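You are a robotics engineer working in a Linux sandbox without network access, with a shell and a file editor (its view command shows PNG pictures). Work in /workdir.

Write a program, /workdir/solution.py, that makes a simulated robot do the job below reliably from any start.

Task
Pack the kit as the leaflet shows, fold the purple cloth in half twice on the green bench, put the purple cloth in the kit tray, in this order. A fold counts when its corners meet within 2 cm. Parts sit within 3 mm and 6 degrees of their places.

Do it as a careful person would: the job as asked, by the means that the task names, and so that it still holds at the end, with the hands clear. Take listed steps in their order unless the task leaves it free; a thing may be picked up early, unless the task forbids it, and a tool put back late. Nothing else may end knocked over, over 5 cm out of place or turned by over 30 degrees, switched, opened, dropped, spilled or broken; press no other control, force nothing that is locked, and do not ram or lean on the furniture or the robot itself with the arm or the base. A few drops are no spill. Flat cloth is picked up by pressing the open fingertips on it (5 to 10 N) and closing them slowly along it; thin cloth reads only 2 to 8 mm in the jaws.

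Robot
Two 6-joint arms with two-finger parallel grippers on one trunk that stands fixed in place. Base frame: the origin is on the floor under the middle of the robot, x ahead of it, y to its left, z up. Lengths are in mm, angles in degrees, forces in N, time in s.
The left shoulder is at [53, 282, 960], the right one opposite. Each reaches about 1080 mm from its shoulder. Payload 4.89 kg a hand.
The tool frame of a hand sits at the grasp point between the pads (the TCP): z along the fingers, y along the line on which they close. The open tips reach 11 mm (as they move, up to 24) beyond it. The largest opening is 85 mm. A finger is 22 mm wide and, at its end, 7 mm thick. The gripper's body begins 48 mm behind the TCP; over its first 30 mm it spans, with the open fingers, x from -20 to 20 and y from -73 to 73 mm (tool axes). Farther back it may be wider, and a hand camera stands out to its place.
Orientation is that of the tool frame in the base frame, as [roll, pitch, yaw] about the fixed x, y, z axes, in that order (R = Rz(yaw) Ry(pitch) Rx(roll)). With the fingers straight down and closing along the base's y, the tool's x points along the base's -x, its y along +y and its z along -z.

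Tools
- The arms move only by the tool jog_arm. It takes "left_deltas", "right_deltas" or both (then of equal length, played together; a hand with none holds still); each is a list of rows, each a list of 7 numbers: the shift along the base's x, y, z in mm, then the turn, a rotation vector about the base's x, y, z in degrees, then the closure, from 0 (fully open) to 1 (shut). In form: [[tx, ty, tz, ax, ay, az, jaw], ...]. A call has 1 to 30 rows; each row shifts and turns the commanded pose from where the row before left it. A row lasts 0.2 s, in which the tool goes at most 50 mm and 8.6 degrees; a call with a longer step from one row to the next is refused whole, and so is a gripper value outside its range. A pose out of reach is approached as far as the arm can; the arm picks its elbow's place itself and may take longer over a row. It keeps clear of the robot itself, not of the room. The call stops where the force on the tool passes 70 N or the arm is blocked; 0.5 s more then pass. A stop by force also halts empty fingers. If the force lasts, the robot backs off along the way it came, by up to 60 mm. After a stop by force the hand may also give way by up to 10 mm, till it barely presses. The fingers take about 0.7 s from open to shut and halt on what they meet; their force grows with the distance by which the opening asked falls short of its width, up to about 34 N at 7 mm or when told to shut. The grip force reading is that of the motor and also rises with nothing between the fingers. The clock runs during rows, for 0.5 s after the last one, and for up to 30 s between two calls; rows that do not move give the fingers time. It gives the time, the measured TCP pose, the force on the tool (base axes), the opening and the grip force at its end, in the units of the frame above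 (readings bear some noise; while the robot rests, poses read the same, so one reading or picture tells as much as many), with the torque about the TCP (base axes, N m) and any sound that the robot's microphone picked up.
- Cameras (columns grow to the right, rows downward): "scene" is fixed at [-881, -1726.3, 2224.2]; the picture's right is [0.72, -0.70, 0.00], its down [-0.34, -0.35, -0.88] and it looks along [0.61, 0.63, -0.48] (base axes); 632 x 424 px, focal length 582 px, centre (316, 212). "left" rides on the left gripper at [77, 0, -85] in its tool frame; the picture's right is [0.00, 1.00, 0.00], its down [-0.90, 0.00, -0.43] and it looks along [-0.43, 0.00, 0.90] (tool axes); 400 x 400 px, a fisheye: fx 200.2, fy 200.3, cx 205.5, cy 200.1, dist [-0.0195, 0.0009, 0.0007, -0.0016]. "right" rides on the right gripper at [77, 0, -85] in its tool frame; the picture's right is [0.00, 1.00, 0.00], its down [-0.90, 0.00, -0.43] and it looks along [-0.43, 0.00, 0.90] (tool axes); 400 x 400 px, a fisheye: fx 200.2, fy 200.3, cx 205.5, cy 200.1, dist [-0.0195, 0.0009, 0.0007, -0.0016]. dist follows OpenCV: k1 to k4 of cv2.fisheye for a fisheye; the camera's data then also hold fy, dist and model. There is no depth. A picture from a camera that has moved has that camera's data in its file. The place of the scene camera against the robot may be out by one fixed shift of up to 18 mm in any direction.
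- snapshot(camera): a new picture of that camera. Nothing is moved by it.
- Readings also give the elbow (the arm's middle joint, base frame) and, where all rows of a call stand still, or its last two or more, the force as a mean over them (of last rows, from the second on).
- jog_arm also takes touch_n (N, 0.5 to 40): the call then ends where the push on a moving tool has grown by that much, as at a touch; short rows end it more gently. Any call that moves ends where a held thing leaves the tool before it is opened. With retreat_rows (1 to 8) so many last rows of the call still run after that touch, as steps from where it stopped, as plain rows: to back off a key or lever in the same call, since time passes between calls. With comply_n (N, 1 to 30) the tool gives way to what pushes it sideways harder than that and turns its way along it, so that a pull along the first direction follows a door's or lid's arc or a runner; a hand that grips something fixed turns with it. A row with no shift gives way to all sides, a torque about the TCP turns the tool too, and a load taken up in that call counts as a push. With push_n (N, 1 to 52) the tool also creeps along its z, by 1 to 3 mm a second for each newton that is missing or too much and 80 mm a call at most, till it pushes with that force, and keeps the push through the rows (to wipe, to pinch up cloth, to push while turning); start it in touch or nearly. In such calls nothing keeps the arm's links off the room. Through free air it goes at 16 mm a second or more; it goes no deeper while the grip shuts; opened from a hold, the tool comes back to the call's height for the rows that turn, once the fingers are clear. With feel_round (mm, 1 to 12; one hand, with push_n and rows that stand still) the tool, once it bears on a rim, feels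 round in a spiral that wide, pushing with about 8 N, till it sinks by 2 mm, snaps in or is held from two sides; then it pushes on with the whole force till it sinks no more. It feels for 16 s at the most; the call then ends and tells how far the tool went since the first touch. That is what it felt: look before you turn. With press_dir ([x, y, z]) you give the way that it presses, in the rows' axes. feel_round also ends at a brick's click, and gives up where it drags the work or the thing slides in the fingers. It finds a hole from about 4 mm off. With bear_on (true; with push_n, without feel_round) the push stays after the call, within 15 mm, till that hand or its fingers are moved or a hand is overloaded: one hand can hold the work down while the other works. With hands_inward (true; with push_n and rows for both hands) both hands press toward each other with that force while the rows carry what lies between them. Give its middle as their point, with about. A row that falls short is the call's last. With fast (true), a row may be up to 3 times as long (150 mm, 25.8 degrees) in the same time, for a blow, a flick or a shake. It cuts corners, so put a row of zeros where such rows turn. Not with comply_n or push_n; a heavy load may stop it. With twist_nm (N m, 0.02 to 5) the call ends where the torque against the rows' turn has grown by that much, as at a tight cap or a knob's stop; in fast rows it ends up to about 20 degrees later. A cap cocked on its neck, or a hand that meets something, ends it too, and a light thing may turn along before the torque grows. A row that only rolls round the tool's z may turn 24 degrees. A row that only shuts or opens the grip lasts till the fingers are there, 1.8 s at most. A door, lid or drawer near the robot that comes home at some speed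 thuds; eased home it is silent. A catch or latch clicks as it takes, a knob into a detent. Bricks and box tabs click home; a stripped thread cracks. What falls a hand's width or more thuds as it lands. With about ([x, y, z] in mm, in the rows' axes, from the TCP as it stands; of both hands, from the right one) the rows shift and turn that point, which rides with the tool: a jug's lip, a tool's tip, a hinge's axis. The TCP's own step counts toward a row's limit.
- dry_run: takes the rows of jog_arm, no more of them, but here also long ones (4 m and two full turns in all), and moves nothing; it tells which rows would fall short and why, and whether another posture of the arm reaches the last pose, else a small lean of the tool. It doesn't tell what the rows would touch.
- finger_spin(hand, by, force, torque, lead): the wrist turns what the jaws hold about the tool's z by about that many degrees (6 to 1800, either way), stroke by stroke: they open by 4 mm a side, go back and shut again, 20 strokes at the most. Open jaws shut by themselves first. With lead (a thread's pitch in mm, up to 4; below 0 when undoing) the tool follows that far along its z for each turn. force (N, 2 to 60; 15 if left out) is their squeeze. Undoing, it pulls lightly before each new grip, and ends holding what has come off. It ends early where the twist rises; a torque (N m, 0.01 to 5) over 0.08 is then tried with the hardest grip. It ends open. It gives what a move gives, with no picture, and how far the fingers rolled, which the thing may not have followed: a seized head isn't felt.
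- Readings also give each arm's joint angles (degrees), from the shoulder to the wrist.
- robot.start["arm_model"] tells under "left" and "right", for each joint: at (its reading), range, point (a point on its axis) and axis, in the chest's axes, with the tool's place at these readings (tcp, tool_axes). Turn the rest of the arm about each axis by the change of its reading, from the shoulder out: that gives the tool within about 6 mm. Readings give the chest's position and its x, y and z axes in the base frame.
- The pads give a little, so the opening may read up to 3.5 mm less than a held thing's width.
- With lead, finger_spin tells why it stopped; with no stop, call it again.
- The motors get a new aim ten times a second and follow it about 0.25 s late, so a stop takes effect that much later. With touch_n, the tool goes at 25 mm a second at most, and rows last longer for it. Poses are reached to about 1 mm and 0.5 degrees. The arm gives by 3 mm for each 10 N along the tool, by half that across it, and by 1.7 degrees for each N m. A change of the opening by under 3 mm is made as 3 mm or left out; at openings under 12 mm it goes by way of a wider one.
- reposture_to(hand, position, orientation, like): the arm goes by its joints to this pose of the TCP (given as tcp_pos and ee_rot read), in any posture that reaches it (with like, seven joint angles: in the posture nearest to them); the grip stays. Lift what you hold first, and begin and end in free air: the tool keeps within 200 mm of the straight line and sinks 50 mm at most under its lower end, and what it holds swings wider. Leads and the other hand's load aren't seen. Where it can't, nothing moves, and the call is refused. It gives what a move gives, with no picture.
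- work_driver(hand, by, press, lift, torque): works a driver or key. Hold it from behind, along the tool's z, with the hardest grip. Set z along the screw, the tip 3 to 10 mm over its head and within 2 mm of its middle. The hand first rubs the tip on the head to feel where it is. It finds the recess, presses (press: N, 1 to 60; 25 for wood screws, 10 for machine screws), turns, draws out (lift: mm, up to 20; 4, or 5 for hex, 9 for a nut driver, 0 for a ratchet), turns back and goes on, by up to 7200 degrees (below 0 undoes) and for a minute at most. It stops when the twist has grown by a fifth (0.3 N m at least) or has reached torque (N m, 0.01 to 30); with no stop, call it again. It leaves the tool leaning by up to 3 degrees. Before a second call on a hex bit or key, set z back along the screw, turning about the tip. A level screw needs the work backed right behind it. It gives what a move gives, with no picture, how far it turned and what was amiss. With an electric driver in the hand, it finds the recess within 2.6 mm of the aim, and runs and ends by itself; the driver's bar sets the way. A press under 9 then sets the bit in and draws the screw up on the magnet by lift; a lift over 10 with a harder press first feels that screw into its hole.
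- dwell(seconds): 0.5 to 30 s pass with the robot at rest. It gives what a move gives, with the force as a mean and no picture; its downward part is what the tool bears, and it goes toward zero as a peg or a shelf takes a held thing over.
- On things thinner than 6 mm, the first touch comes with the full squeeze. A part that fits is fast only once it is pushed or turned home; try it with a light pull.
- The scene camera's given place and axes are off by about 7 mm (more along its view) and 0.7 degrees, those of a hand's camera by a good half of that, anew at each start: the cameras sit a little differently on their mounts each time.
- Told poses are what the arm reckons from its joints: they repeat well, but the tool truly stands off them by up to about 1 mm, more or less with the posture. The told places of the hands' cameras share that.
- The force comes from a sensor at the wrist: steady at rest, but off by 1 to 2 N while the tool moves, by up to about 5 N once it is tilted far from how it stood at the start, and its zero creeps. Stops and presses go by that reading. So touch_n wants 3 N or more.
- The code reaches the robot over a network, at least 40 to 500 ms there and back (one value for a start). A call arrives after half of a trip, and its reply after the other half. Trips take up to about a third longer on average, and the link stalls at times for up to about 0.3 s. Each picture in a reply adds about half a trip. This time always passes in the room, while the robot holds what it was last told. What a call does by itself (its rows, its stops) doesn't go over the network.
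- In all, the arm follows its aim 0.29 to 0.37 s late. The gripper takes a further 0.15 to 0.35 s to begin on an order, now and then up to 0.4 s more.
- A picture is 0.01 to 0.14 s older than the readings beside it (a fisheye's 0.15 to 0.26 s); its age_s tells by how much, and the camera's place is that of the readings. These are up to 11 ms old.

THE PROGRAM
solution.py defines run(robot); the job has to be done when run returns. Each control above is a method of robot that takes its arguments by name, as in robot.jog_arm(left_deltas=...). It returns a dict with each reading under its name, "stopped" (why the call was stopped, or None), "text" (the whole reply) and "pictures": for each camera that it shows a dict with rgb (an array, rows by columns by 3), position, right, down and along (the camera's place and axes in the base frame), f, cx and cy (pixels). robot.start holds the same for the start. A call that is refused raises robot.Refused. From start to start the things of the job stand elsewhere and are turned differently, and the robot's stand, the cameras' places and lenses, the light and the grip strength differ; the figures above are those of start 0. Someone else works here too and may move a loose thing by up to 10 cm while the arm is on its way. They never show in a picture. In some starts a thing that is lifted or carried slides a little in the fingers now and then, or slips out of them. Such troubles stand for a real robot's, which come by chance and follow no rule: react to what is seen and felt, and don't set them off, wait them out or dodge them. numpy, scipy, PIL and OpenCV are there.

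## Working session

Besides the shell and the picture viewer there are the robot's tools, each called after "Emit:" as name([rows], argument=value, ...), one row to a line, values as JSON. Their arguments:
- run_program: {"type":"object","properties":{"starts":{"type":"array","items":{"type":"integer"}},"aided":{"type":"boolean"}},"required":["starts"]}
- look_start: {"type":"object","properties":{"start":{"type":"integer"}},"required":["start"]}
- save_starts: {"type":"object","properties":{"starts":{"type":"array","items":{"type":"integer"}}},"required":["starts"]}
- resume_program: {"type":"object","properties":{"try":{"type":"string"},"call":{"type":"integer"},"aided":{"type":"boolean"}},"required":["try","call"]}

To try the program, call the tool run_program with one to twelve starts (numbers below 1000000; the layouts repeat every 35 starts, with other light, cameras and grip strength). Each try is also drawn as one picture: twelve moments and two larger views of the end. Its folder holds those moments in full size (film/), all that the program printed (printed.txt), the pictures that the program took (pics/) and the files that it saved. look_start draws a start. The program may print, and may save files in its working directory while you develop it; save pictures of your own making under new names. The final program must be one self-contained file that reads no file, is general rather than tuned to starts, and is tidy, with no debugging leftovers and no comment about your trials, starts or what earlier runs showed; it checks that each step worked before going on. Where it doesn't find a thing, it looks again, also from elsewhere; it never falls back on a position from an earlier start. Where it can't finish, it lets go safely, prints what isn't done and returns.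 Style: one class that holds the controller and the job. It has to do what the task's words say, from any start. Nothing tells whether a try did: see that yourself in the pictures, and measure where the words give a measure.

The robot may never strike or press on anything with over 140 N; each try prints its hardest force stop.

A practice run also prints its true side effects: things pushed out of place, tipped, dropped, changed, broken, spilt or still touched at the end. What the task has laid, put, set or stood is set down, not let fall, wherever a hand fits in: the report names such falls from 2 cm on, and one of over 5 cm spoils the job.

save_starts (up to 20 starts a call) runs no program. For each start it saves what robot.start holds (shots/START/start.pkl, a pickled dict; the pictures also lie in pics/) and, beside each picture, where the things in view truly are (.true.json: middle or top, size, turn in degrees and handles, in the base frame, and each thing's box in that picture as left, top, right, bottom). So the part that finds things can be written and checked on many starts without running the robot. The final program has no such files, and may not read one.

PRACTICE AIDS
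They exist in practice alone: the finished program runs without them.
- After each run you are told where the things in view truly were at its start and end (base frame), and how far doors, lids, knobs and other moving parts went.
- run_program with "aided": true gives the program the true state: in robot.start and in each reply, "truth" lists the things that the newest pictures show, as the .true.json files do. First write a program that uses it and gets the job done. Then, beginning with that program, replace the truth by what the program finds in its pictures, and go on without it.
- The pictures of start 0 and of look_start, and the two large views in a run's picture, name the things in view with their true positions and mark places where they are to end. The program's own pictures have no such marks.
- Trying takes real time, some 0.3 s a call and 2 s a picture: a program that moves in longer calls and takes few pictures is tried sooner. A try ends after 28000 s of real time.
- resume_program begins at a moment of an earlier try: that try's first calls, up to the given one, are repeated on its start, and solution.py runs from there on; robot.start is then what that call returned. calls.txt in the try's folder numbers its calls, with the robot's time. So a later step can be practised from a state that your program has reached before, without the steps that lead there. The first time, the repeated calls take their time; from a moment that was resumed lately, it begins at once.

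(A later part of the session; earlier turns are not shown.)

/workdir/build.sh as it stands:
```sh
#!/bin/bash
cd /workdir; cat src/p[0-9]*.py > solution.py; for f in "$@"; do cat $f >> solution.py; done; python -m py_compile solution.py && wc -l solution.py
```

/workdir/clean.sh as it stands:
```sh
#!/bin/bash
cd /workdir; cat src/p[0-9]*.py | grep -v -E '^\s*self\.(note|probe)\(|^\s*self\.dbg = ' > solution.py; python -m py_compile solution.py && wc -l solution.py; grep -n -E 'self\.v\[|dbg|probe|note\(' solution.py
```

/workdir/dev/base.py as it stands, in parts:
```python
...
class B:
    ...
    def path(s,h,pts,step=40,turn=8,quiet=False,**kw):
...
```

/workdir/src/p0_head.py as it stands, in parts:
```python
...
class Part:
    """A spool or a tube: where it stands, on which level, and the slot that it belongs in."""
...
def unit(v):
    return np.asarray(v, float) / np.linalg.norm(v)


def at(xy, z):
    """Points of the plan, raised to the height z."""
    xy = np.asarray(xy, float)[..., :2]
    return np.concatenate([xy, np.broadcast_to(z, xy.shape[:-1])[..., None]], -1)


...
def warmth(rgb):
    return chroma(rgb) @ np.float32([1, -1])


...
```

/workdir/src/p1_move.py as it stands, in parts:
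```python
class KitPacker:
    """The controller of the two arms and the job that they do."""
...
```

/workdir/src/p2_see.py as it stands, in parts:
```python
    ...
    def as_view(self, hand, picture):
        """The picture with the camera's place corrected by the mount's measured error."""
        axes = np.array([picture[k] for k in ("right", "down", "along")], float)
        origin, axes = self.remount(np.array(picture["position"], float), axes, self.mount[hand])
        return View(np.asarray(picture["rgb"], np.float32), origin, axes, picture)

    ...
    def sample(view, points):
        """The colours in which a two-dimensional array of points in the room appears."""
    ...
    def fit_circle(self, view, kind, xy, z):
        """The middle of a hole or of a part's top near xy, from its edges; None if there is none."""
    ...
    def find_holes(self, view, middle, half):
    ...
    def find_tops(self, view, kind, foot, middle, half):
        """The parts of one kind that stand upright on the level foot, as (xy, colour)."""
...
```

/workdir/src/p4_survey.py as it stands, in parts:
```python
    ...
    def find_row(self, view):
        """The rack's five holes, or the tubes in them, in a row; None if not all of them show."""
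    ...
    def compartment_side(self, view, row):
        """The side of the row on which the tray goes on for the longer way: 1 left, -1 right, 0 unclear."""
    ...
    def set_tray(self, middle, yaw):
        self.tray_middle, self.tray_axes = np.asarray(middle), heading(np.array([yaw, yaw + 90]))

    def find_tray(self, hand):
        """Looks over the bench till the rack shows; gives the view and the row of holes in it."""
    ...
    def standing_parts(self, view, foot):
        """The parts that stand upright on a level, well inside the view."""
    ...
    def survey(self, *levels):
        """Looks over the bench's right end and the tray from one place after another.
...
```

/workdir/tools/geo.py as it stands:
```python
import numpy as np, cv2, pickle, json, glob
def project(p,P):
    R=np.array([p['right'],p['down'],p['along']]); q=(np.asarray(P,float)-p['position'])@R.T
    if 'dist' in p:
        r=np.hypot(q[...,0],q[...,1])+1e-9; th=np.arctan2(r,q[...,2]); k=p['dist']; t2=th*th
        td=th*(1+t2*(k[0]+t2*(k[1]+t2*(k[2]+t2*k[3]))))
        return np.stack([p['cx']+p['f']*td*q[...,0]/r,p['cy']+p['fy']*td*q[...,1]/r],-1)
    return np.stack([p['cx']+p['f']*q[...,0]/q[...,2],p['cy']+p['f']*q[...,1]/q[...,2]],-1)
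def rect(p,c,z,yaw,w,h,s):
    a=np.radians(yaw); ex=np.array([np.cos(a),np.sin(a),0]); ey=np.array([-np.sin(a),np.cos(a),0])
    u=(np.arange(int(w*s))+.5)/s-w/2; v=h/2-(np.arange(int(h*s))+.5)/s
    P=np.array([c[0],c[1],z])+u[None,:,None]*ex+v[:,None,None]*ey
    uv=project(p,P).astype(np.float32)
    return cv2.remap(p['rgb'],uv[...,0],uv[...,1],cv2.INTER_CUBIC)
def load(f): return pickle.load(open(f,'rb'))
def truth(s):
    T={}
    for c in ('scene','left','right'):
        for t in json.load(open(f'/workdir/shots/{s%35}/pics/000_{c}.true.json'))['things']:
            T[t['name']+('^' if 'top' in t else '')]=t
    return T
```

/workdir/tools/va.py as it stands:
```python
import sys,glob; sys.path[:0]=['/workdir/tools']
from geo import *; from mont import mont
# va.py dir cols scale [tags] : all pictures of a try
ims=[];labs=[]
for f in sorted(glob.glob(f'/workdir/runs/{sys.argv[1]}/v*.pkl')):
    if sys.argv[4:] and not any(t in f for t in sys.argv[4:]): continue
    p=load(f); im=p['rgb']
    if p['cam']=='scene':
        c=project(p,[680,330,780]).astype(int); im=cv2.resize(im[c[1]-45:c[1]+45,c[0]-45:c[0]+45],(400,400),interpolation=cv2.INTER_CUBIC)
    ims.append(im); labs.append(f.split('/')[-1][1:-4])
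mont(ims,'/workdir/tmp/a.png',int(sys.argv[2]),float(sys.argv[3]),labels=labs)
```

View /workdir/tmp/a.png

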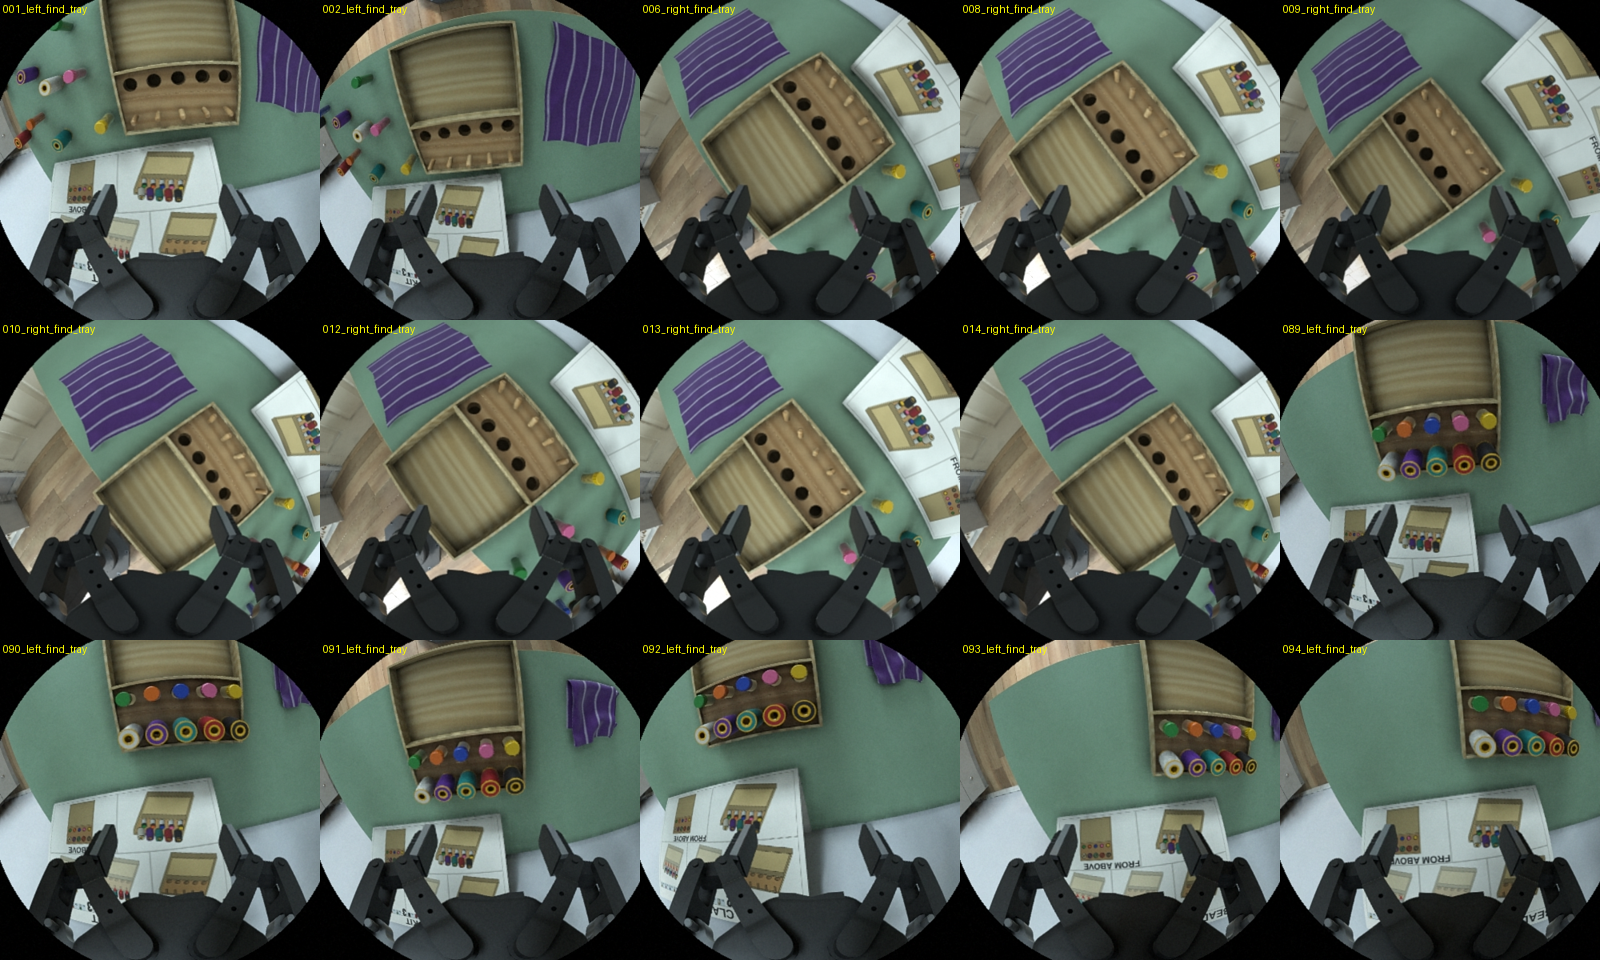

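```bash
cd /workdir && ./clean.sh && cat > tmp/w1.py <<'E'
import sys,glob,pickle; sys.path[:0]=['/workdir','/workdir/tools']
import numpy as np, solution as S
np.set_printoptions(precision=2,suppress=True,linewidth=200)
for f in sorted(glob.glob('/workdir/runs/072_start86/v*find_tray.pkl')):
    p=pickle.load(open(f,'rb')); k=S.KitPacker.__new__(S.KitPacker); k.mount={p['cam']:p['mount']}; v=k.as_view(p['cam'],p)
    late=int(f.split('/v')[-1][:3])>80
    k.parts=[S.Part('tube',None,None,seated=True,slot=0)] if late else []
    row=k.find_row(v)
    if row is None:
        m=v.origin[:2]+v.axes[2,:2]*100
        print(f[-25:],'no row',len(k.find_holes(v,m,340)),[xy.round() for xy,_ in k.find_tops(v,'tube',S.TRAY_FLOOR,m,340)]); continue
    along=S.unit(row[-1]-row[0]); across=np.array([-along[1],along[0]])
    wood=np.median(S.warmth(k.sample(v,S.at((row[1:]+row[:-1])[None]/2,S.RACK_TOP))))
    def wooden(us,side):
        spots=row[2]+np.array(us)[:,None,None]*along+side*np.arange(115,180,8)[:,None]*across
        w=S.warmth(k.sample(v,S.at(spots,S.TRAY_RIM))); return np.array([np.mean(w>wood-.35),np.median(w)])
    print(f[-25:],row[2],round(float(wood),2),[ (wooden((-90,-45,0,45,90),s),wooden((-130,130),s)) for s in (1,-1)],k.compartment_side(v,row))
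E
python tmp/w1.py; python tools/va.py 072_start87 4 1 survey
```

```text
1464 solution.py
python3.13: can't open file '/workdir/tmp/w1.py': [Errno 2] No such file or directory
```

View /workdir/tmp/a.png

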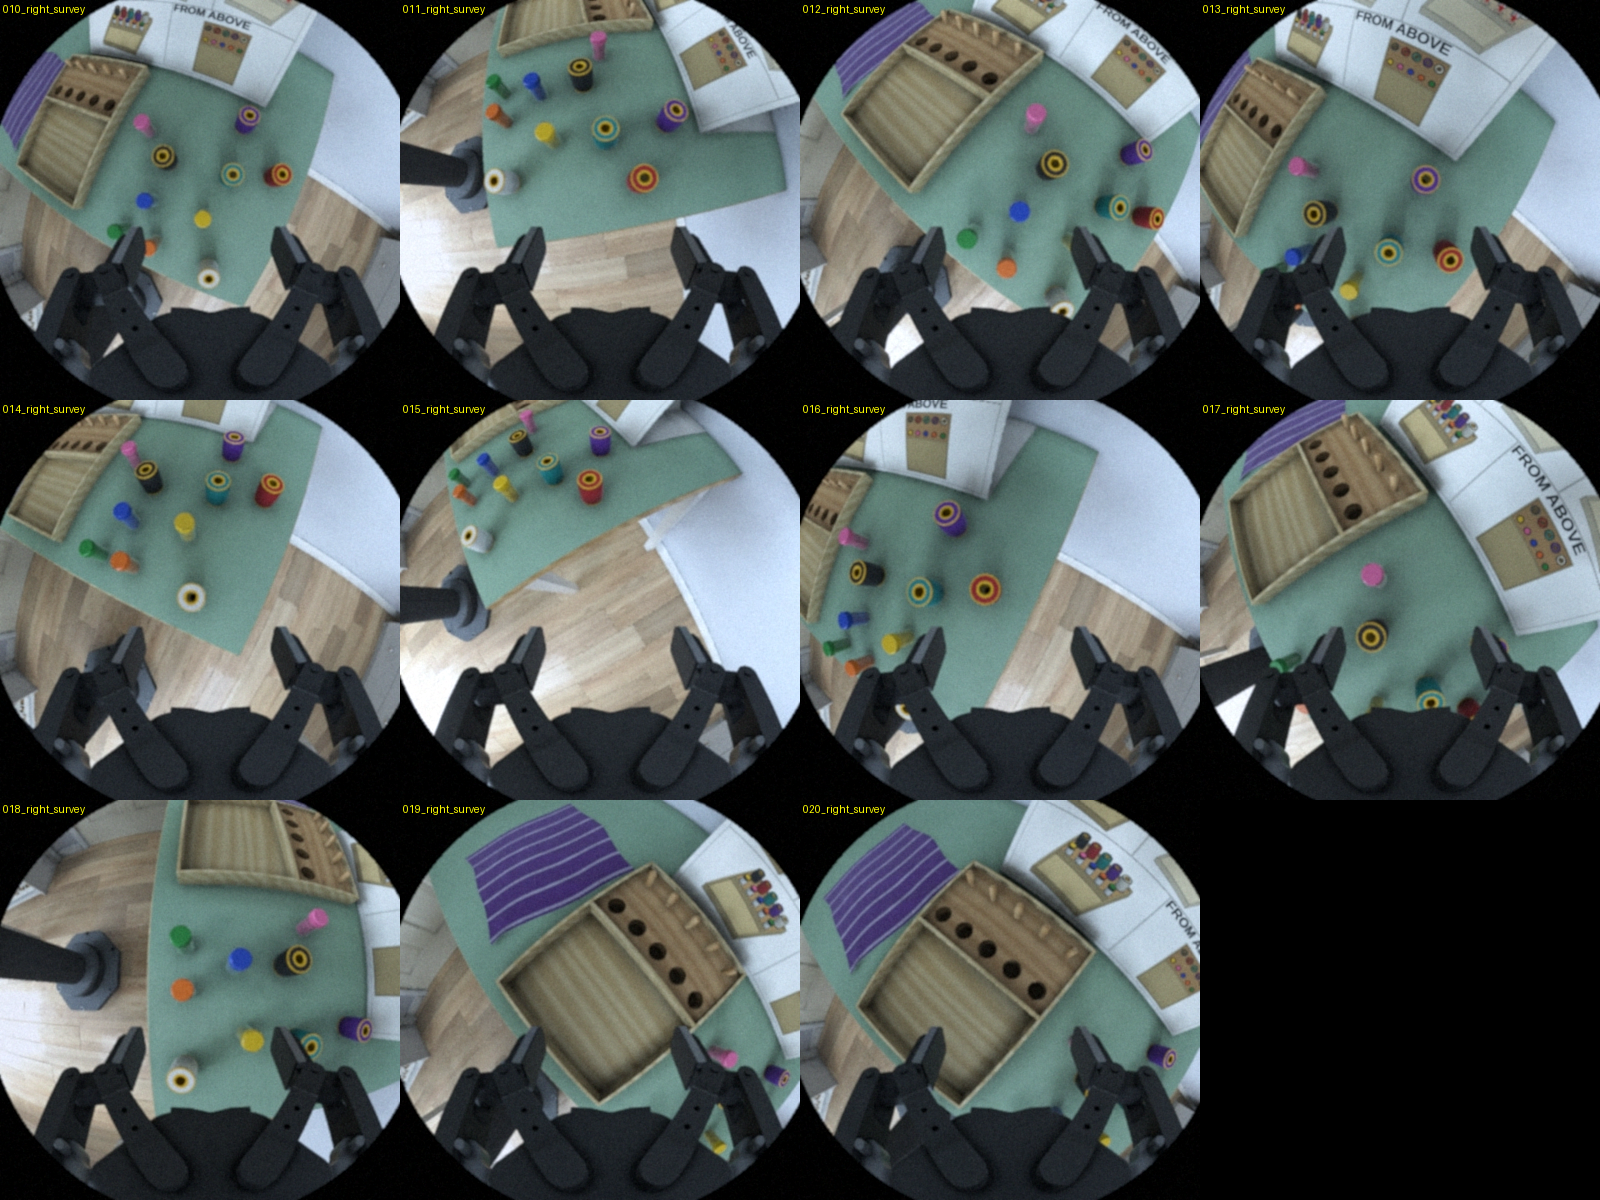

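```bash
cd /workdir; ./build.sh; cat > tmp/w1.py <<'E'
import sys,glob,pickle; sys.path[:0]=['/workdir','/workdir/tools']
import numpy as np, solution as S
np.set_printoptions(precision=2,suppress=True,linewidth=200)
for f in sorted(glob.glob('/workdir/runs/072_start86/v*find_tray.pkl')):
    p=pickle.load(open(f,'rb')); k=S.KitPacker.__new__(S.KitPacker); k.mount={p['cam']:p['mount']}; v=k.as_view(p['cam'],p)
    late=int(f.split('/v')[-1][:3])>80
    k.parts=[S.Part('tube',None,None,seated=True,slot=0)] if late else []
    row=k.find_row(v)
    if row is None:
        m=v.origin[:2]+v.axes[2,:2]*100
        print(f[-25:],'no row',len(k.find_holes(v,m,340)),[xy.round() for xy,_ in k.find_tops(v,'tube',S.TRAY_FLOOR,m,340)]); continue
    along=S.unit(row[-1]-row[0]); across=np.array([-along[1],along[0]])
    wood=np.median(S.warmth(k.sample(v,S.at((row[1:]+row[:-1])[None]/2,S.RACK_TOP))))
    def wooden(us,side):
        spots=row[2]+np.array(us)[:,None,None]*along+side*np.arange(115,180,8)[:,None]*across
        w=S.warmth(k.sample(v,S.at(spots,S.TRAY_RIM))); return np.array([np.mean(w>wood-.35),np.median(w)])
    print(f[-25:],row[2],round(float(wood),2),[ (wooden((-90,-45,0,45,90),s),wooden((-130,130),s)) for s in (1,-1)],k.compartment_side(v,row))
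E
python tmp/w1.py
cat > tmp/w2.py <<'E'
import sys,glob,pickle; sys.path[:0]=['/workdir','/workdir/tools']
import numpy as np, solution as S
np.set_printoptions(precision=2,suppress=True,linewidth=200)
for f in sorted(glob.glob('/workdir/runs/072_start87/v*survey.pkl')):
    p=pickle.load(open(f,'rb')); k=S.KitPacker.__new__(S.KitPacker); k.mount={p['cam']:p['mount']}; v=k.as_view(p['cam'],p)
    if 'v010' in f: print([(t['name'],t.get('centre') or t.get('top')) for t in p['truth']], p['mount'])
    k.set_tray([780,90],-90)
    print(f[-25:],[(q.kind[0],q.xy.round().astype(int).tolist(),q.colour.round(2).tolist()) for q in k.standing_parts(v,740.)])
E
python tmp/w2.py
```

```text
1484 solution.py
6/v001_left_find_tray.pkl [820.45  57.8 ] 0.44 [(array([0.53, 0.25]), array([ 0.  , -0.11])), (array([ 0.29, -0.06]), array([ 0.  , -0.12]))] 0
6/v002_left_find_tray.pkl [818.13  59.09] 0.46 [(array([ 0.33, -0.06]), array([ 0.  , -0.13])), (array([1.  , 0.31]), array([ 0.  , -0.13]))] -1.0
/v006_right_find_tray.pkl [814.65  59.01] 0.47 [(array([0.98, 0.32]), array([ 0.  , -0.12])), (array([ 0.33, -0.06]), array([ 0.  , -0.09]))] 1.0
/v008_right_find_tray.pkl [769.68  67.1 ] 0.46 [(array([0.87, 0.32]), array([ 0.33, -0.07])), (array([ 0.02, -0.09]), array([ 0.  , -0.12]))] 0
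/v009_right_find_tray.pkl [770.87  67.72] 0.47 [(array([0.76, 0.31]), array([ 0.22, -0.12])), (array([ 0.02, -0.1 ]), array([ 0.  , -0.12]))] 0
/v010_right_find_tray.pkl [767.83  70.32] 0.47 [(array([ 0.02, -0.1 ]), array([ 0.  , -0.12])), (array([1.  , 0.32]), array([ 0.17, -0.11]))] -1.0
/v012_right_find_tray.pkl [768.92  67.44] 0.47 [(array([ 0.02, -0.09]), array([ 0.  , -0.12])), (array([0.96, 0.32]), array([ 0.39, -0.11]))] 0
/v013_right_find_tray.pkl [770.88  67.67] 0.47 [(array([0.76, 0.31]), array([ 0.22, -0.11])), (array([ 0.02, -0.1 ]), array([ 0.  , -0.12]))] 0
/v014_right_find_tray.pkl [767.76  70.12] 0.47 [(array([ 0.02, -0.1 ]), array([ 0.  , -0.12])), (array([1.  , 0.32]), array([ 0.17, -0.11]))] -1.0
6/v089_left_find_tray.pkl [774.51  64.17] 0.49 [(array([0.89, 0.31]), array([ 0.22, -0.12])), (array([ 0.  , -0.11]), array([ 0.  , -0.14]))] 0
6/v090_left_find_tray.pkl [774.82  63.85] 0.35 [(array([0.02, 0.  ]), array([0., 0.])), (array([ 0.  , -0.11]), array([ 0.  , -0.13]))] 0
6/v091_left_find_tray.pkl [774.2   64.08] 0.48 [(array([1.  , 0.31]), array([ 0.33, -0.12])), (array([ 0.  , -0.11]), array([ 0.  , -0.13]))] 0
6/v092_left_find_tray.pkl [775.08  64.86] 0.47 [(array([ 0.  , -0.12]), array([ 0.  , -0.13])), (array([0., 0.]), array([0.06, 0.  ]))] 0
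6/v093_left_find_tray.pkl [774.43  63.38] 0.22 [(array([1.  , 0.26]), array([ 0.83, -0.02])), (array([ 0.93, -0.11]), array([ 0.39, -0.14]))] 0
6/v094_left_find_tray.pkl [774.97  63.16] 0.18 [(array([1., 0.]), array([1., 0.])), (array([ 1.  , -0.11]), array([ 1.  , -0.14]))] 0
[('kit tray', [786.0, 123.0, 769.0]), ('short black spool', [785.0, -109.0, 766.0]), ('short red spool', [836.0, -277.0, 766.0]), ('short teal spool', [802.0, -210.0, 766.0]), ('short purple spool', [897.0, -197.0, 766.0]), ('short white spool', [651.0, -244.0, 766.0]), ('yellow bead tube', [729.0, -198.0, 768.0]), ('pink bead tube', [820.0, -53.0, 768.0]), ('blue bead tube', [716.0, -112.0, 768.0]), ('orange bead tube', [655.0, -145.0, 768.0]), ('green bead tube', [652.0, -87.0, 768.0]), ('purple cloth', [816.0, 399.0, 741.0]), ('green bench', [875.0, 310.0, 740.0]), ('kit tray', [727.0, 124.0, 745.0]), ('class kit leaflet', [1048.0, -9.0, 873.0])] [-1.01  4.57 -7.07 -0.21 -0.02 -0.07]
t87/v010_right_survey.pkl [('s', [785, -110], [0.10000000149011612, -0.4399999976158142, -0.6800000071525574]), ('s', [836, -278], [0.6200000047683716, -0.3799999952316284, -0.36000001430511475]), ('s', [803, -212], [-0.49000000953674316, -0.05000000074505806, -0.23000000417232513]), ('s', [652, -245], [-0.05000000074505806, 0.0, 0.2199999988079071]), ('t', [729, -200], [0.09000000357627869, -1.149999976158142, 0.0]), ('t', [717, -114], [-0.4699999988079071, 0.8299999833106995, 0.0]), ('t', [820, -55], [0.5600000023841858, 0.4099999964237213, 0.0]), ('t', [654, -89], [-0.8500000238418579, -0.5099999904632568, 0.0]), ('t', [662, -152], [0.4699999988079071, -0.5199999809265137, 0.0])]
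t87/v011_right_survey.pkl [('s', [836, -278], [0.7900000214576721, -0.1599999964237213, -0.4099999964237213]), ('s', [785, -110], [0.07000000029802322, -0.5099999904632568, -0.6600000262260437]), ('s', [803, -211], [-0.6100000143051147, -0.0, -0.23999999463558197]), ('s', [652, -245], [-0.05000000074505806, 0.019999999552965164, 0.25]), ('t', [730, -200], [0.09000000357627869, -1.1399999856948853, 0.0]), ('t', [657, -147], [0.5400000214576721, -0.5699999928474426, 0.0]), ('t', [717, -115], [-0.47999998927116394, 0.8399999737739563, 0.0]), ('t', [820, -55], [0.550000011920929, 0.4000000059604645, 0.0])]
t87/v012_right_survey.pkl [('s', [785, -110], [0.07000000029802322, -0.25, -0.8399999737739563]), ('s', [803, -212], [-0.49000000953674316, -0.03999999910593033, -0.2199999988079071]), ('s', [836, -278], [0.5400000214576721, -0.4399999976158142, -0.3199999928474426]), ('t', [716, -113], [-0.47999998927116394, 0.8500000238418579, 0.0]), ('t', [656, -145], [0.5, -0.47999998927116394, 0.0]), ('t', [820, -54], [0.550000011920929, 0.4000000059604645, 0.0]), ('t', [654, -88], [-0.8299999833106995, -0.47999998927116394, 0.0]), ('t', [867, -183], [0.3199999928474426, 0.8600000143051147, 0.0])]
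t87/v013_right_survey.pkl [('s', [836, -278], [0.7400000095367432, -0.20000000298023224, -0.4099999964237213]), ('s', [786, -110], [0.07000000029802322, -0.28999999165534973, -0.7599999904632568]), ('s', [803, -211], [-0.6299999952316284, 0.009999999776482582, -0.25]), ('s', [897, -198], [0.3199999928474426, 0.7400000095367432, -0.3499999940395355]), ('t', [820, -55], [0.5699999928474426, 0.4000000059604645, 0.0]), ('t', [731, -200], [0.07000000029802322, -0.7900000214576721, 0.0]), ('t', [718, -114], [-0.4000000059604645, 0.7900000214576721, 0.0])]
t87/v014_right_survey.pkl [('s', [652, -245], [-0.07000000029802322, 0.03999999910593033, 0.27000001072883606]), ('s', [837, -278], [0.6200000047683716, -0.4099999964237213, -0.36000001430511475]), ('s', [785, -110], [0.14000000059604645, -0.5199999809265137, -0.6299999952316284]), ('s', [803, -211], [-0.46000000834465027, -0.05000000074505806, -0.23999999463558197]), ('t', [729, -200], [0.07999999821186066, -1.0299999713897705, 0.0]), ('t', [655, -147], [0.550000011920929, -0.6499999761581421, 0.0]), ('t', [715, -115], [-0.4699999988079071, 0.8299999833106995, 0.0]), ('t', [653, -90], [-0.9300000071525574, -0.5400000214576721, 0.0])]
t87/v015_right_survey.pkl [('s', [836, -278], [0.6700000166893005, -0.3400000035762787, -0.36000001430511475]), ('s', [803, -212], [-0.30000001192092896, -0.10000000149011612, -0.17000000178813934]), ('t', [729, -201], [0.07999999821186066, -1.2000000476837158, 0.0])]
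t87/v016_right_survey.pkl [('s', [836, -278], [0.8500000238418579, -0.07000000029802322, -0.4399999976158142]), ('s', [803, -212], [-0.6600000262260437, 0.009999999776482582, -0.25]), ('s', [785, -111], [0.07000000029802322, -0.5199999809265137, -0.6399999856948853]), ('t', [731, -201], [0.09000000357627869, -1.0700000524520874, 0.0]), ('t', [718, -117], [-0.44999998807907104, 0.8199999928474426, 0.0]), ('t', [881, -224], [0.25, 0.75, 0.0])]
t87/v017_right_survey.pkl [('s', [786, -110], [0.0, -0.10999999940395355, -0.8299999833106995]), ('s', [803, -211], [-0.6600000262260437, 0.009999999776482582, -0.23999999463558197]), ('t', [821, -55], [0.5600000023841858, 0.4099999964237213, 0.0]), ('t', [838, -244], [0.7300000190734863, 0.10999999940395355, 0.0]), ('t', [665, -87], [-0.699999988079071, -0.3400000035762787, 0.0])]
t87/v018_right_survey.pkl [('s', [785, -110], [0.05000000074505806, -0.28999999165534973, -0.8399999737739563]), ('s', [652, -245], [-0.05999999865889549, 0.03999999910593033, 0.25999999046325684]), ('s', [803, -211], [-0.6100000143051147, -0.03999999910593033, -0.25]), ('t', [729, -199], [0.09000000357627869, -1.1399999856948853, 0.0]), ('t', [656, -146], [0.5400000214576721, -0.6299999952316284, 0.0]), ('t', [716, -113], [-0.46000000834465027, 0.8299999833106995, 0.0]), ('t', [653, -89], [-0.8899999856948853, -0.5299999713897705, 0.0]), ('t', [820, -54], [0.550000011920929, 0.38999998569488525, 0.0])]
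t87/v019_right_survey.pkl [('t', [819, -53], [0.550000011920929, 0.4000000059604645, 0.0]), ('t', [696, 285], [0.2199999988079071, 0.6800000071525574, 0.0])]
t87/v020_right_survey.pkl [('t', [883, -165], [0.3199999928474426, 0.8100000023841858, 0.0]), ('t', [708, 273], [0.15000000596046448, 0.5699999928474426, 0.0])]
```

```bash
cd /workdir; cat tools/lg.py; python tools/lg.py fold 072; python tools/lg.py carry 072; python tools/lg.py fold 071;  python tools/lg.py carry 071
```

```text
import sys,glob,pickle,numpy as np
def I(v): return ' '.join(f'{x:.0f}' for x in np.ravel(v)).replace('-0 ','0 ')
def sp(C): return np.linalg.norm(C[:,None]-C,axis=-1).max()
def logs(r):
    for f in sorted(glob.glob(f'/workdir/runs/{r}_*/log.pkl')): yield f.split('/')[-2].replace('start',''),pickle.load(open(f,'rb'))
def tip(P): return P[0]+24*P[1][:,2]
def dtz(g):
    C=g['C']; M=C-C.mean(0); D=C[:,:2].mean(0)-g['t']['centre'][:2]; D/=np.linalg.norm(D); T=np.array([-D[1],D[0]])
    return f"{sp(C):.0f} D[{I(M[:,:2]@D)}] T[{I(M[:,:2]@T)}] z[{I(C[:,2]-C[:,2].min())}]"
def diffv(L,all_):
    return {k:v for k,v in L['v'].items() if any(o['v'].get(k)!=v for o in all_)}
if __name__=='__main__':
    A=[x for r in sys.argv[2:] for x in logs(r)]
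    for n,L in A:
        o=[n,str(diffv(L,[l for _,l in A])).replace("'",'').replace(': ','=')]
        try:
          if sys.argv[1]=='fold':
            pass
            o+=['half',I([L[k]['uneven'] for k in L if k.startswith('half')])]
            C=L['f1']['C']; o+=['f1',I((C[0]-C[3])[:2]),'|',I((C[1]-C[2])[:2])]
            C=L['flap']['C']; o+=['| flap err',I(L['flap']['seen']+4-C[3,1])]
            g=L['took']; C=g['C']; o+=['| took',I(C[[0,3]].mean(0)-tip(g['L']))]
            g=L['up']; C=g['C']; o+=['| up',I(C[[0,3]].mean(0)-tip(g['L'])),'ferr',I(g['far']-C[1:3,:2].mean(0))]; far=C[1:3,:2].mean(0)
            g=L['laid']; C=g['C']; t=tip(g['L']); o+=['| laid',I(C[[0,3]].mean(0)-t),'fmov',I(C[1:3,:2].mean(0)-far)]
            for k in ['f2']: C=L[k]['C']; o+=['|',k,I(C[[0,3]].mean(0)-t)]
            o+=['| top-bot',I((C[[0,3]].mean(0)-C[1:3].mean(0))[:2]),'03',I(C[0]-C[3]),'12',I(C[1]-C[2]),'=',I(sp(C))]
          else:
            for k in L:
                if k in ('f2','f3') or k.startswith('pat'): o+=[k,dtz(L[k]),'|']
                elif k in ('down','open2'): o+=[k[:3],I(sp(L[k]['C'])),'|']
                elif k in ('edge','in','pinched'): g=L[k]; C=g['C']; o+=[k[:3],I(sp(C)),'at',I(C.mean(0)-(np.r_[g['want'],740] if k=='edge' else tip(g['L']))),*(['est',I(g['est']-C[:,:2].mean(0))] if k=='edge' and 'est' in g else []),*(['gap',f"{g['gap'][0]:.1f}"] if k=='pinched' else []),'|']
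            if 'f3' in L: g=L['f3']; m,AX=g['tray']; K=(np.array(g['t']['corners'])[:,:2]-m)@AX.T+[0,59]; o+=['len',I(np.linalg.norm(g['C'][:,:2].mean(0)-g['t']['centre'][:2])),'top',I(g['t']['top_z']-745),'uv',I(K.min(0)),I(K.max(0))]
        except KeyError as e: o+=['no',str(e)]
        print(*o)
072_86 {} half 1 1 f1 1 -6 | 2 -8 | flap err -0 | took -22 21 -14 | up -5 12 30 ferr 4 3 | laid 13 21 22 fmov 2 2 | f2 14 39 -11 | top-bot -4 4 03 4 -1 -1 12 9 2 -1 = 12
072_88 {} half -2 -0 f1 2 -7 | 4 -9 | flap err 1 | took -21 19 -14 | up -4 11 28 ferr 4 2 | laid 12 20 20 fmov 0 0 | f2 18 32 -11 | top-bot 2 -3 03 -2 1 1 12 9 3 -1 = 10
072_91 {} half -1 1 f1 2 -7 | 2 -9 | flap err 0 | took -20 18 -13 | up -4 10 27 ferr 3 3 | laid 12 18 19 fmov 0 0 | f2 16 32 -10 | top-bot -1 -2 03 -5 2 0 12 9 1 -1 = 9
072_92 {} half 1 1 f1 2 -6 | 4 -8 | flap err 0 | took -22 21 -14 | up -4 12 31 ferr 5 3 | laid 14 21 22 fmov 0 0 | f2 18 32 -11 | top-bot 2 1 03 0 1 1 12 9 3 -1 = 10
072_93 {} half -1 1 f1 2 -4 | 4 -7 | flap err 0 | took -22 19 -16 | up -4 10 31 ferr 4 2 | laid 15 18 21 fmov 0 -1 | f2 16 33 -10 | top-bot 0 -0 03 2 -1 -1 12 8 2 -1 = 8
072_94 {} half -2 1 f1 6 -8 | -3 -10 | flap err 0 | took -22 20 -13 | up -5 12 29 ferr 3 1 | laid 13 20 21 fmov 0 0 | f2 20 32 -11 | top-bot 2 -2 03 -8 6 1 12 9 -2 0 = 12
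072_95 {} half -2 -0 f1 0 -4 | 4 -5 | flap err -1 | took -22 21 -13 | up -4 13 30 ferr 1 1 | laid 14 21 21 fmov 0 0 | f2 18 35 -11 | top-bot 0 -1 03 3 0 0 12 7 2 -1 = 7
072_96 {} half -1 -1 f1 2 -6 | 2 -8 | flap err 0 | took -23 21 -16 | up -4 12 33 ferr 3 1 | laid 16 21 23 fmov 2 0 | f2 18 36 -12 | top-bot 0 2 03 1 1 0 12 10 0 0 = 10
072_97 {} half -1 1 f1 3 -5 | 5 -9 | flap err -1 | took -20 17 -22 | up 0 6 34 ferr 4 3 | laid 22 18 19 fmov 0 0 | f2 22 41 -11 | top-bot 6 3 03 1 3 1 12 10 5 -1 = 13
072_98 {} half -1 2 f1 2 -6 | 3 -7 | flap err 0 | took -21 19 -15 | up -4 10 29 ferr 4 4 | laid 13 18 20 fmov 0 1 | f2 20 35 -12 | top-bot 4 -3 03 -1 2 1 12 7 2 -1 = 9
072_99 {} half -1 0 f1 3 -5 | 3 -7 | flap err -0 | took -21 20 -14 | up -4 12 29 ferr 3 2 | laid 13 20 21 fmov 0 -0 | f2 20 37 -13 | top-bot 4 -1 03 -3 1 1 12 8 3 -1 = 9
072_86 {} f2 12 D[1 4 -4 -1] T[1 -6 -1 5] z[1 0 1 2] |
072_88 {} f2 10 D[-1 4 -4 0] T[-1 0 4 -3] z[2 0 1 1] | edg 11 at 7 -3 -9 est -10 -3 | pin 10 at -13 26 6 gap 2.7 | dow 11 | f3 11 D[-3 6 -4 1] T[4 -2 2 -4] z[2 0 1 3] | len 82 top 28 uv -87 -66 54 71
072_91 {} f2 9 D[-2 5 -2 -0] T[2 -2 3 -3] z[3 0 1 3] | edg 13 at 7 -6 -7 est -7 2 | pin 9 at -13 20 5 gap 2.9 | dow 10 | f3 17 D[-6 7 -3 2] T[8 -3 1 -5] z[3 0 1 3] | len 81 top 28 uv -67 -65 59 65
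072_92 {} f2 10 D[2 3 -6 1] T[0 -1 2 -1] z[2 0 1 1] | edg 11 at 4 -5 -10 est -6 2 | pin 11 at -15 21 6 gap 2.9 | dow 11 | f3 11 D[-1 5 -5 1] T[5 -2 1 -4] z[2 0 1 2] | len 82 top 26 uv -92 -69 61 74
072_93 {} f2 8 D[0 4 -3 -1] T[-1 -2 2 1] z[2 0 1 3] | edg 12 at 5 -4 -7 est -5 -1 | pin 8 at -13 22 6 gap 3.6 | dow 9 | f3 15 D[-2 7 -1 -5] T[3 -6 1 2] z[3 0 1 2] | len 79 top 25 uv -97 -68 52 72
072_94 {} f2 12 D[-1 3 -3 1] T[4 -2 5 -6] z[2 0 0 1] | edg 19 at 6 -3 -9 est -4 5 | pin 18 at -13 13 4 gap 2.9 | dow 18 | f3 21 D[-4 6 -2 0] T[12 -6 3 -8] z[2 0 0 2] | len 82 top 28 uv -68 -62 71 72
072_95 {} f2 7 D[1 4 -3 -1] T[-1 -1 2 1] z[2 0 1 2] | edg 9 at 7 -2 -10 est -7 1 | pin 7 at -12 20 5 gap 3.2 | dow 7 | f3 9 D[-1 5 -2 -2] T[2 -2 2 -2] z[3 0 1 3] | len 81 top 25 uv -86 -63 60 74
072_96 {} f2 10 D[2 3 -5 0] T[1 -4 3 1] z[1 0 0 1] | edg 11 at 6 -3 -5 est -9 -2 | pin 15 at -11 25 6 gap 2.9 | dow 13 | f3 13 D[3 4 -5 -3] T[1 -7 2 4] z[2 1 0 1] | len 79 top 24 uv -103 -66 47 70
072_97 {} f2 13 D[4 2 -8 1] T[0 -1 3 -2] z[2 0 1 1] | edg 13 at 6 -5 -4 est -8 0 | pin 15 at -11 22 5 gap 3.4 | dow 15 | f3 16 D[4 7 -8 -3] T[4 -5 -1 2] z[0 1 1 1] | len 72 top 30 uv -87 -62 58 68
072_98 {} f2 9 D[1 3 -4 0] T[-1 1 4 -4] z[2 0 1 1] | edg 12 at 4 -4 -12 est -5 2 | pin 12 at -16 20 6 gap 2.8 | dow 11 | f3 9 D[-3 4 -3 2] T[3 0 3 -5] z[3 0 1 2] | len 82 top 24 uv -90 -70 56 70
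072_99 {} f2 9 D[0 3 -5 2] T[0 0 3 -3] z[1 0 1 0] | edg 13 at 6 -5 -12 est -6 4 | pin 13 at -14 17 5 gap 2.8 | dow 14 | f3 10 D[-1 4 -5 3] T[5 -1 2 -5] z[2 0 1 2] | len 81 top 24 uv -82 -66 64 70
071_1 {ins=0, g=26} half -2 -0 f1 0 -4 | 1 -5 no 'flap'
071_10 {ins=-4, g=32} half -2 -2 f1 -1 -4 | 5 -7 no 'flap'
071_12 {ins=0, g=26} half 1 -1 f1 1 -9 | -1 -10 no 'flap'
071_14 {ins=-4, g=26} half -2 -1 11 4 f1 0 -6 | 2 -6 no 'flap'
071_19 {ins=0, g=26} half 0 1 f1 1 -4 | 3 -5 no 'flap'
071_20 {ins=-4, g=26} half -1 -2 f1 0 -7 | 3 -7 no 'flap'
071_31 {ins=0, g=26} half 0 -3 f1 3 -6 | 2 -8 no 'flap'
071_45 {ins=-4, g=32} half 0 2 f1 2 -5 | 2 -7 no 'flap'
071_49 {ins=-4, g=32} half 0 0 f1 4 -6 | 4 -9 no 'flap'
071_55 {ins=-4, g=26} half  no 'f1'
071_66 {ins=-4, g=32} half -2 -3 f1 1 -5 | 4 -8 no 'flap'
071_8 {ins=-4, g=26} half 3 -1 f1 -17 -3 | 6 -4 no 'flap'
071_1 {ins=0, g=26}
071_10 {ins=-4, g=32}
071_12 {ins=0, g=26}
071_14 {ins=-4, g=26}
071_19 {ins=0, g=26}
071_20 {ins=-4, g=26}
071_31 {ins=0, g=26}
071_45 {ins=-4, g=32}
071_49 {ins=-4, g=32}
071_55 {ins=-4, g=26}
071_66 {ins=-4, g=32}
071_8 {ins=-4, g=26}
```

```bash
cd /workdir; ls runs | sed 's/_.*//' | uniq -c | tr '\n' ' '; ls runs/*/v*survey.pkl | wc -l; ls runs/*/v*take.pkl | wc -l; ls runs/*/v*is_seated.pkl | wc -l; nproc; df -h . | tail -1
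```

```text
      1 003       1 004       1 005       1 006       1 007       3 008       2 009       3 010       3 011       1 012       1 013       1 014       3 015       1 016       3 017       3 018       6 019       1 020       6 021       1 022       8 023       4 024       6 025      10 026      10 027      10 028       8 029       8 030       8 031       1 032       8 033       5 034       1 035       6 036       6 037      10 038       8 039       8 040       1 041       1 042       1 043       1 044      12 045      12 046       8 047       1 048       8 049       8 050      10 051      12 052      12 053      12 054       1 055      12 056      12 057      12 058       3 059      12 060       8 061       4 062       6 063       3 064       3 065       4 066      12 067       9 068      12 069      12 070      12 071      12 072 986
1359
543
2
/dev/vda        252G   11G   71G  14% /
```

```bash
cd /workdir; cat > tmp/w3.py <<'E'
import sys,glob,pickle,random,collections; sys.path[:0]=['/workdir','/workdir/tools']
import numpy as np, solution as S
from multiprocessing import Pool
np.set_printoptions(precision=2,suppress=True,linewidth=200)
fs=[]
for d in sorted(glob.glob('/workdir/runs/0[3-7]*')):
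    g=sorted(glob.glob(d+'/v*survey.pkl'))
    g=[f for f in g if int(f.split('/v')[-1][:3])<24][:3]
    fs+=g
fs=[f for f in fs if pickle.load(open(f,'rb')).get('truth')]
fs+=sorted(glob.glob('/workdir/runs/072_start87/v*survey.pkl'))[3:]
print(len(fs))
Y={'clip':S.yellowness,'raw':lambda rgb:np.minimum(rgb[...,0],rgb[...,1])-rgb[...,2],
   'm25':lambda rgb:np.maximum(np.minimum(rgb[...,0],rgb[...,1])-rgb[...,2],-25),
   'mean':lambda rgb:np.minimum(rgb[...,0],rgb[...,1])-0.6*rgb[...,2],
   'meanc':lambda rgb:np.maximum(np.minimum(rgb[...,0],rgb[...,1])-0.6*rgb[...,2],0)}
def one(f):
    p=pickle.load(open(f,'rb')); k=S.KitPacker.__new__(S.KitPacker); k.mount={p['cam']:p['mount']}; v=k.as_view(p['cam'],p)
    T={t['name']:np.array(t['centre'][:2]) for t in p['truth'] if 'spool' in t['name'] and abs(t['centre'][2]-766)<2}
    allT=[np.array(t['centre'][:2]) for t in p['truth'] if 'spool' in t['name']]
    out=[]
    for n,y in Y.items():
        S.yellowness=y
        mid=v.origin[:2]+v.axes[2,:2]*60
        tops=k.find_tops(v,'spool',740.,mid,1.15*(v.origin[2]-740))
        for name,c in T.items():
            if np.linalg.norm(c-v.origin[:2])>1.0*(v.origin[2]-792): continue
            d=[xy-c for xy,_ in tops if np.linalg.norm(xy-c)<6]
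            out.append((n,name.split()[1],d[0] if d else None,f))
        out+=[(n,'false',xy,f) for xy,_ in tops if all(np.linalg.norm(xy-c)>6 for c in allT)]
    return out
R=[x for o in Pool(2).map(one,fs) for x in o]
pickle.dump(R,open('/workdir/tmp/w3.pkl','wb'))
for n in Y:
    print(n,end=': ')
    for c in ('black','red','teal','purple','white'):
        r=[x[2] for x in R if x[:2]==(n,c)]; ok=[x for x in r if x is not None]
        print(c,len(ok),'/',len(r),np.std(ok,0).round(2),end=' ')
    print('false',sum(x[:2]==(n,'false') for x in R),'| 87:',sum(x[0]==n and x[1]=='purple' and x[2] is not None and 'start87' in x[3] for x in R))
E
time python tmp/w3.py
```

```text
180
clip: black 156 / 169 [0.76 0.75] red 152 / 156 [0.77 0.76] teal 143 / 151 [0.77 0.67] purple 114 / 153 [0.91 0.77] white 154 / 165 [0.81 0.86] false 0 | 87: 1
raw: black 157 / 169 [0.76 0.75] red 152 / 156 [0.77 0.76] teal 145 / 151 [0.77 0.66] purple 142 / 153 [0.85 0.74] white 158 / 165 [0.81 0.87] false 0 | 87: 5
m25: black 157 / 169 [0.76 0.75] red 152 / 156 [0.77 0.76] teal 145 / 151 [0.77 0.66] purple 140 / 153 [0.86 0.73] white 158 / 165 [0.82 0.87] false 0 | 87: 3
mean: black 158 / 169 [0.75 0.75] red 152 / 156 [0.76 0.76] teal 145 / 151 [0.78 0.66] purple 141 / 153 [0.85 0.74] white 147 / 165 [0.76 0.87] false 41 | 87: 5
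meanc: black 158 / 169 [0.75 0.75] red 152 / 156 [0.76 0.76] teal 145 / 151 [0.78 0.66] purple 141 / 153 [0.86 0.74] white 147 / 165 [0.76 0.87] false 40 | 87: 5
real	1m23.122s
user	2m30.828s
sys	0m9.423s
```

```bash
cd /workdir; cat > tmp/w4.py <<'E'
import sys,glob,pickle,random,collections; sys.path[:0]=['/workdir','/workdir/tools']
import numpy as np, solution as S
from multiprocessing import Pool
np.set_printoptions(precision=2,suppress=True,linewidth=200)
fs=[f for t in ('take','is_seated','insert') for f in glob.glob(f'/workdir/runs/0[3-7]*/v*_{t}.pkl')]
Y={'clip':S.yellowness,'raw':lambda rgb:np.minimum(rgb[...,0],rgb[...,1])-rgb[...,2]}
def one(f):
    p=pickle.load(open(f,'rb'))
    if not p.get('truth'): return []
    k=S.KitPacker.__new__(S.KitPacker); k.mount={p['cam']:p['mount']}; v=k.as_view(p['cam'],p)
    out=[]
    for t in p['truth']:
        if 'spool' not in t['name']: continue
        c=np.array(t['centre']); z=c[2]+26
        tcp=np.array(p['read'][p['cam']+'_tcp_pos'])
        if np.linalg.norm(c[:2]-tcp[:2])>(45 if 'take' in f or 'seated' in f else 120): continue
        r={}
        for n,y in Y.items():
            S.yellowness=y; xy=k.fit_circle(v,'spool',c[:2]+[1,-1],z); r[n]=None if xy is None else xy-c[:2]
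        out.append((f.split('_')[-1][:-4]+('H' if c[2]>800 else ''),t['name'].split()[1],r))
    return out
R=[x for o in Pool(2).map(one,fs) for x in o]
for tag in sorted({x[0] for x in R}):
  for c in ('black','red','teal','purple','white'):
    print(tag,c,end=': ')
    for n in Y:
        r=[x[2][n] for x in R if x[:2]==(tag,c)]; ok=[x for x in r if x is not None]
        if ok: print(n,len(ok),'/',len(r),np.mean(ok,0),np.std(ok,0),end=' ')
    print()
E
time python tmp/w4.py
```

```text
insert black: clip 23 / 33 [ 0.64 -0.42] [0.74 0.42] raw 23 / 33 [ 0.64 -0.42] [0.74 0.42] 
insert red: clip 44 / 54 [ 0.48 -0.6 ] [0.72 0.61] raw 44 / 54 [ 0.48 -0.6 ] [0.72 0.61] 
insert teal: clip 101 / 102 [ 0.18 -0.42] [0.73 0.73] raw 101 / 102 [ 0.1  -0.43] [0.74 0.73] 
insert purple: clip 122 / 132 [ 0.19 -0.36] [0.74 0.74] raw 123 / 132 [ 0.12 -0.36] [0.73 0.74] 
insert white: clip 156 / 196 [-0.15 -0.44] [0.75 0.75] raw 157 / 196 [-0.15 -0.43] [0.75 0.75] 
insertH black: clip 59 / 59 [ 0.11 -0.44] [0.73 0.98] raw 59 / 59 [ 0.12 -0.43] [0.72 0.98] 
insertH red: clip 52 / 52 [ 0.24 -0.67] [0.64 0.86] raw 52 / 52 [ 0.24 -0.66] [0.64 0.86] 
insertH teal: clip 53 / 53 [ 0.31 -0.58] [0.75 0.77] raw 53 / 53 [ 0.31 -0.57] [0.74 0.77] 
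insertH purple: clip 52 / 52 [ 0.22 -0.61] [0.68 0.9 ] raw 52 / 52 [ 0.23 -0.6 ] [0.68 0.9 ] 
insertH white: clip 50 / 50 [ 0.37 -0.63] [0.69 0.83] raw 50 / 50 [ 0.37 -0.62] [0.69 0.83] 
seated black: clip 54 / 54 [ 0.19 -0.28] [0.67 0.82] raw 54 / 54 [ 0.19 -0.28] [0.67 0.82] 
seated red: clip 54 / 54 [ 0.27 -0.29] [0.72 0.8 ] raw 54 / 54 [ 0.27 -0.29] [0.72 0.8 ] 
seated teal: clip 58 / 58 [ 0.26 -0.28] [0.67 0.82] raw 58 / 58 [ 0.26 -0.28] [0.68 0.82] 
seated purple: clip 55 / 55 [ 0.25 -0.3 ] [0.65 0.83] raw 55 / 55 [ 0.26 -0.31] [0.66 0.83] 
seated white: clip 50 / 50 [ 0.31 -0.36] [0.73 0.8 ] raw 50 / 50 [ 0.32 -0.37] [0.73 0.8 ] 
take black: clip 123 / 123 [ 0.06 -0.36] [0.67 0.78] raw 123 / 123 [ 0.06 -0.36] [0.67 0.78] 
take red: clip 145 / 146 [ 0.13 -0.39] [0.68 0.77] raw 145 / 146 [ 0.13 -0.39] [0.68 0.77] 
take teal: clip 114 / 114 [ 0.19 -0.44] [0.69 0.76] raw 114 / 114 [ 0.2  -0.44] [0.69 0.76] 
take purple: clip 116 / 119 [ 0.09 -0.43] [0.68 0.84] raw 116 / 119 [ 0.1  -0.44] [0.68 0.84] 
take white: clip 111 / 113 [ 0.28 -0.46] [0.68 0.73] raw 111 / 113 [ 0.28 -0.46] [0.68 0.73] 
real	0m13.970s
user	0m22.543s
sys	0m1.287s
```

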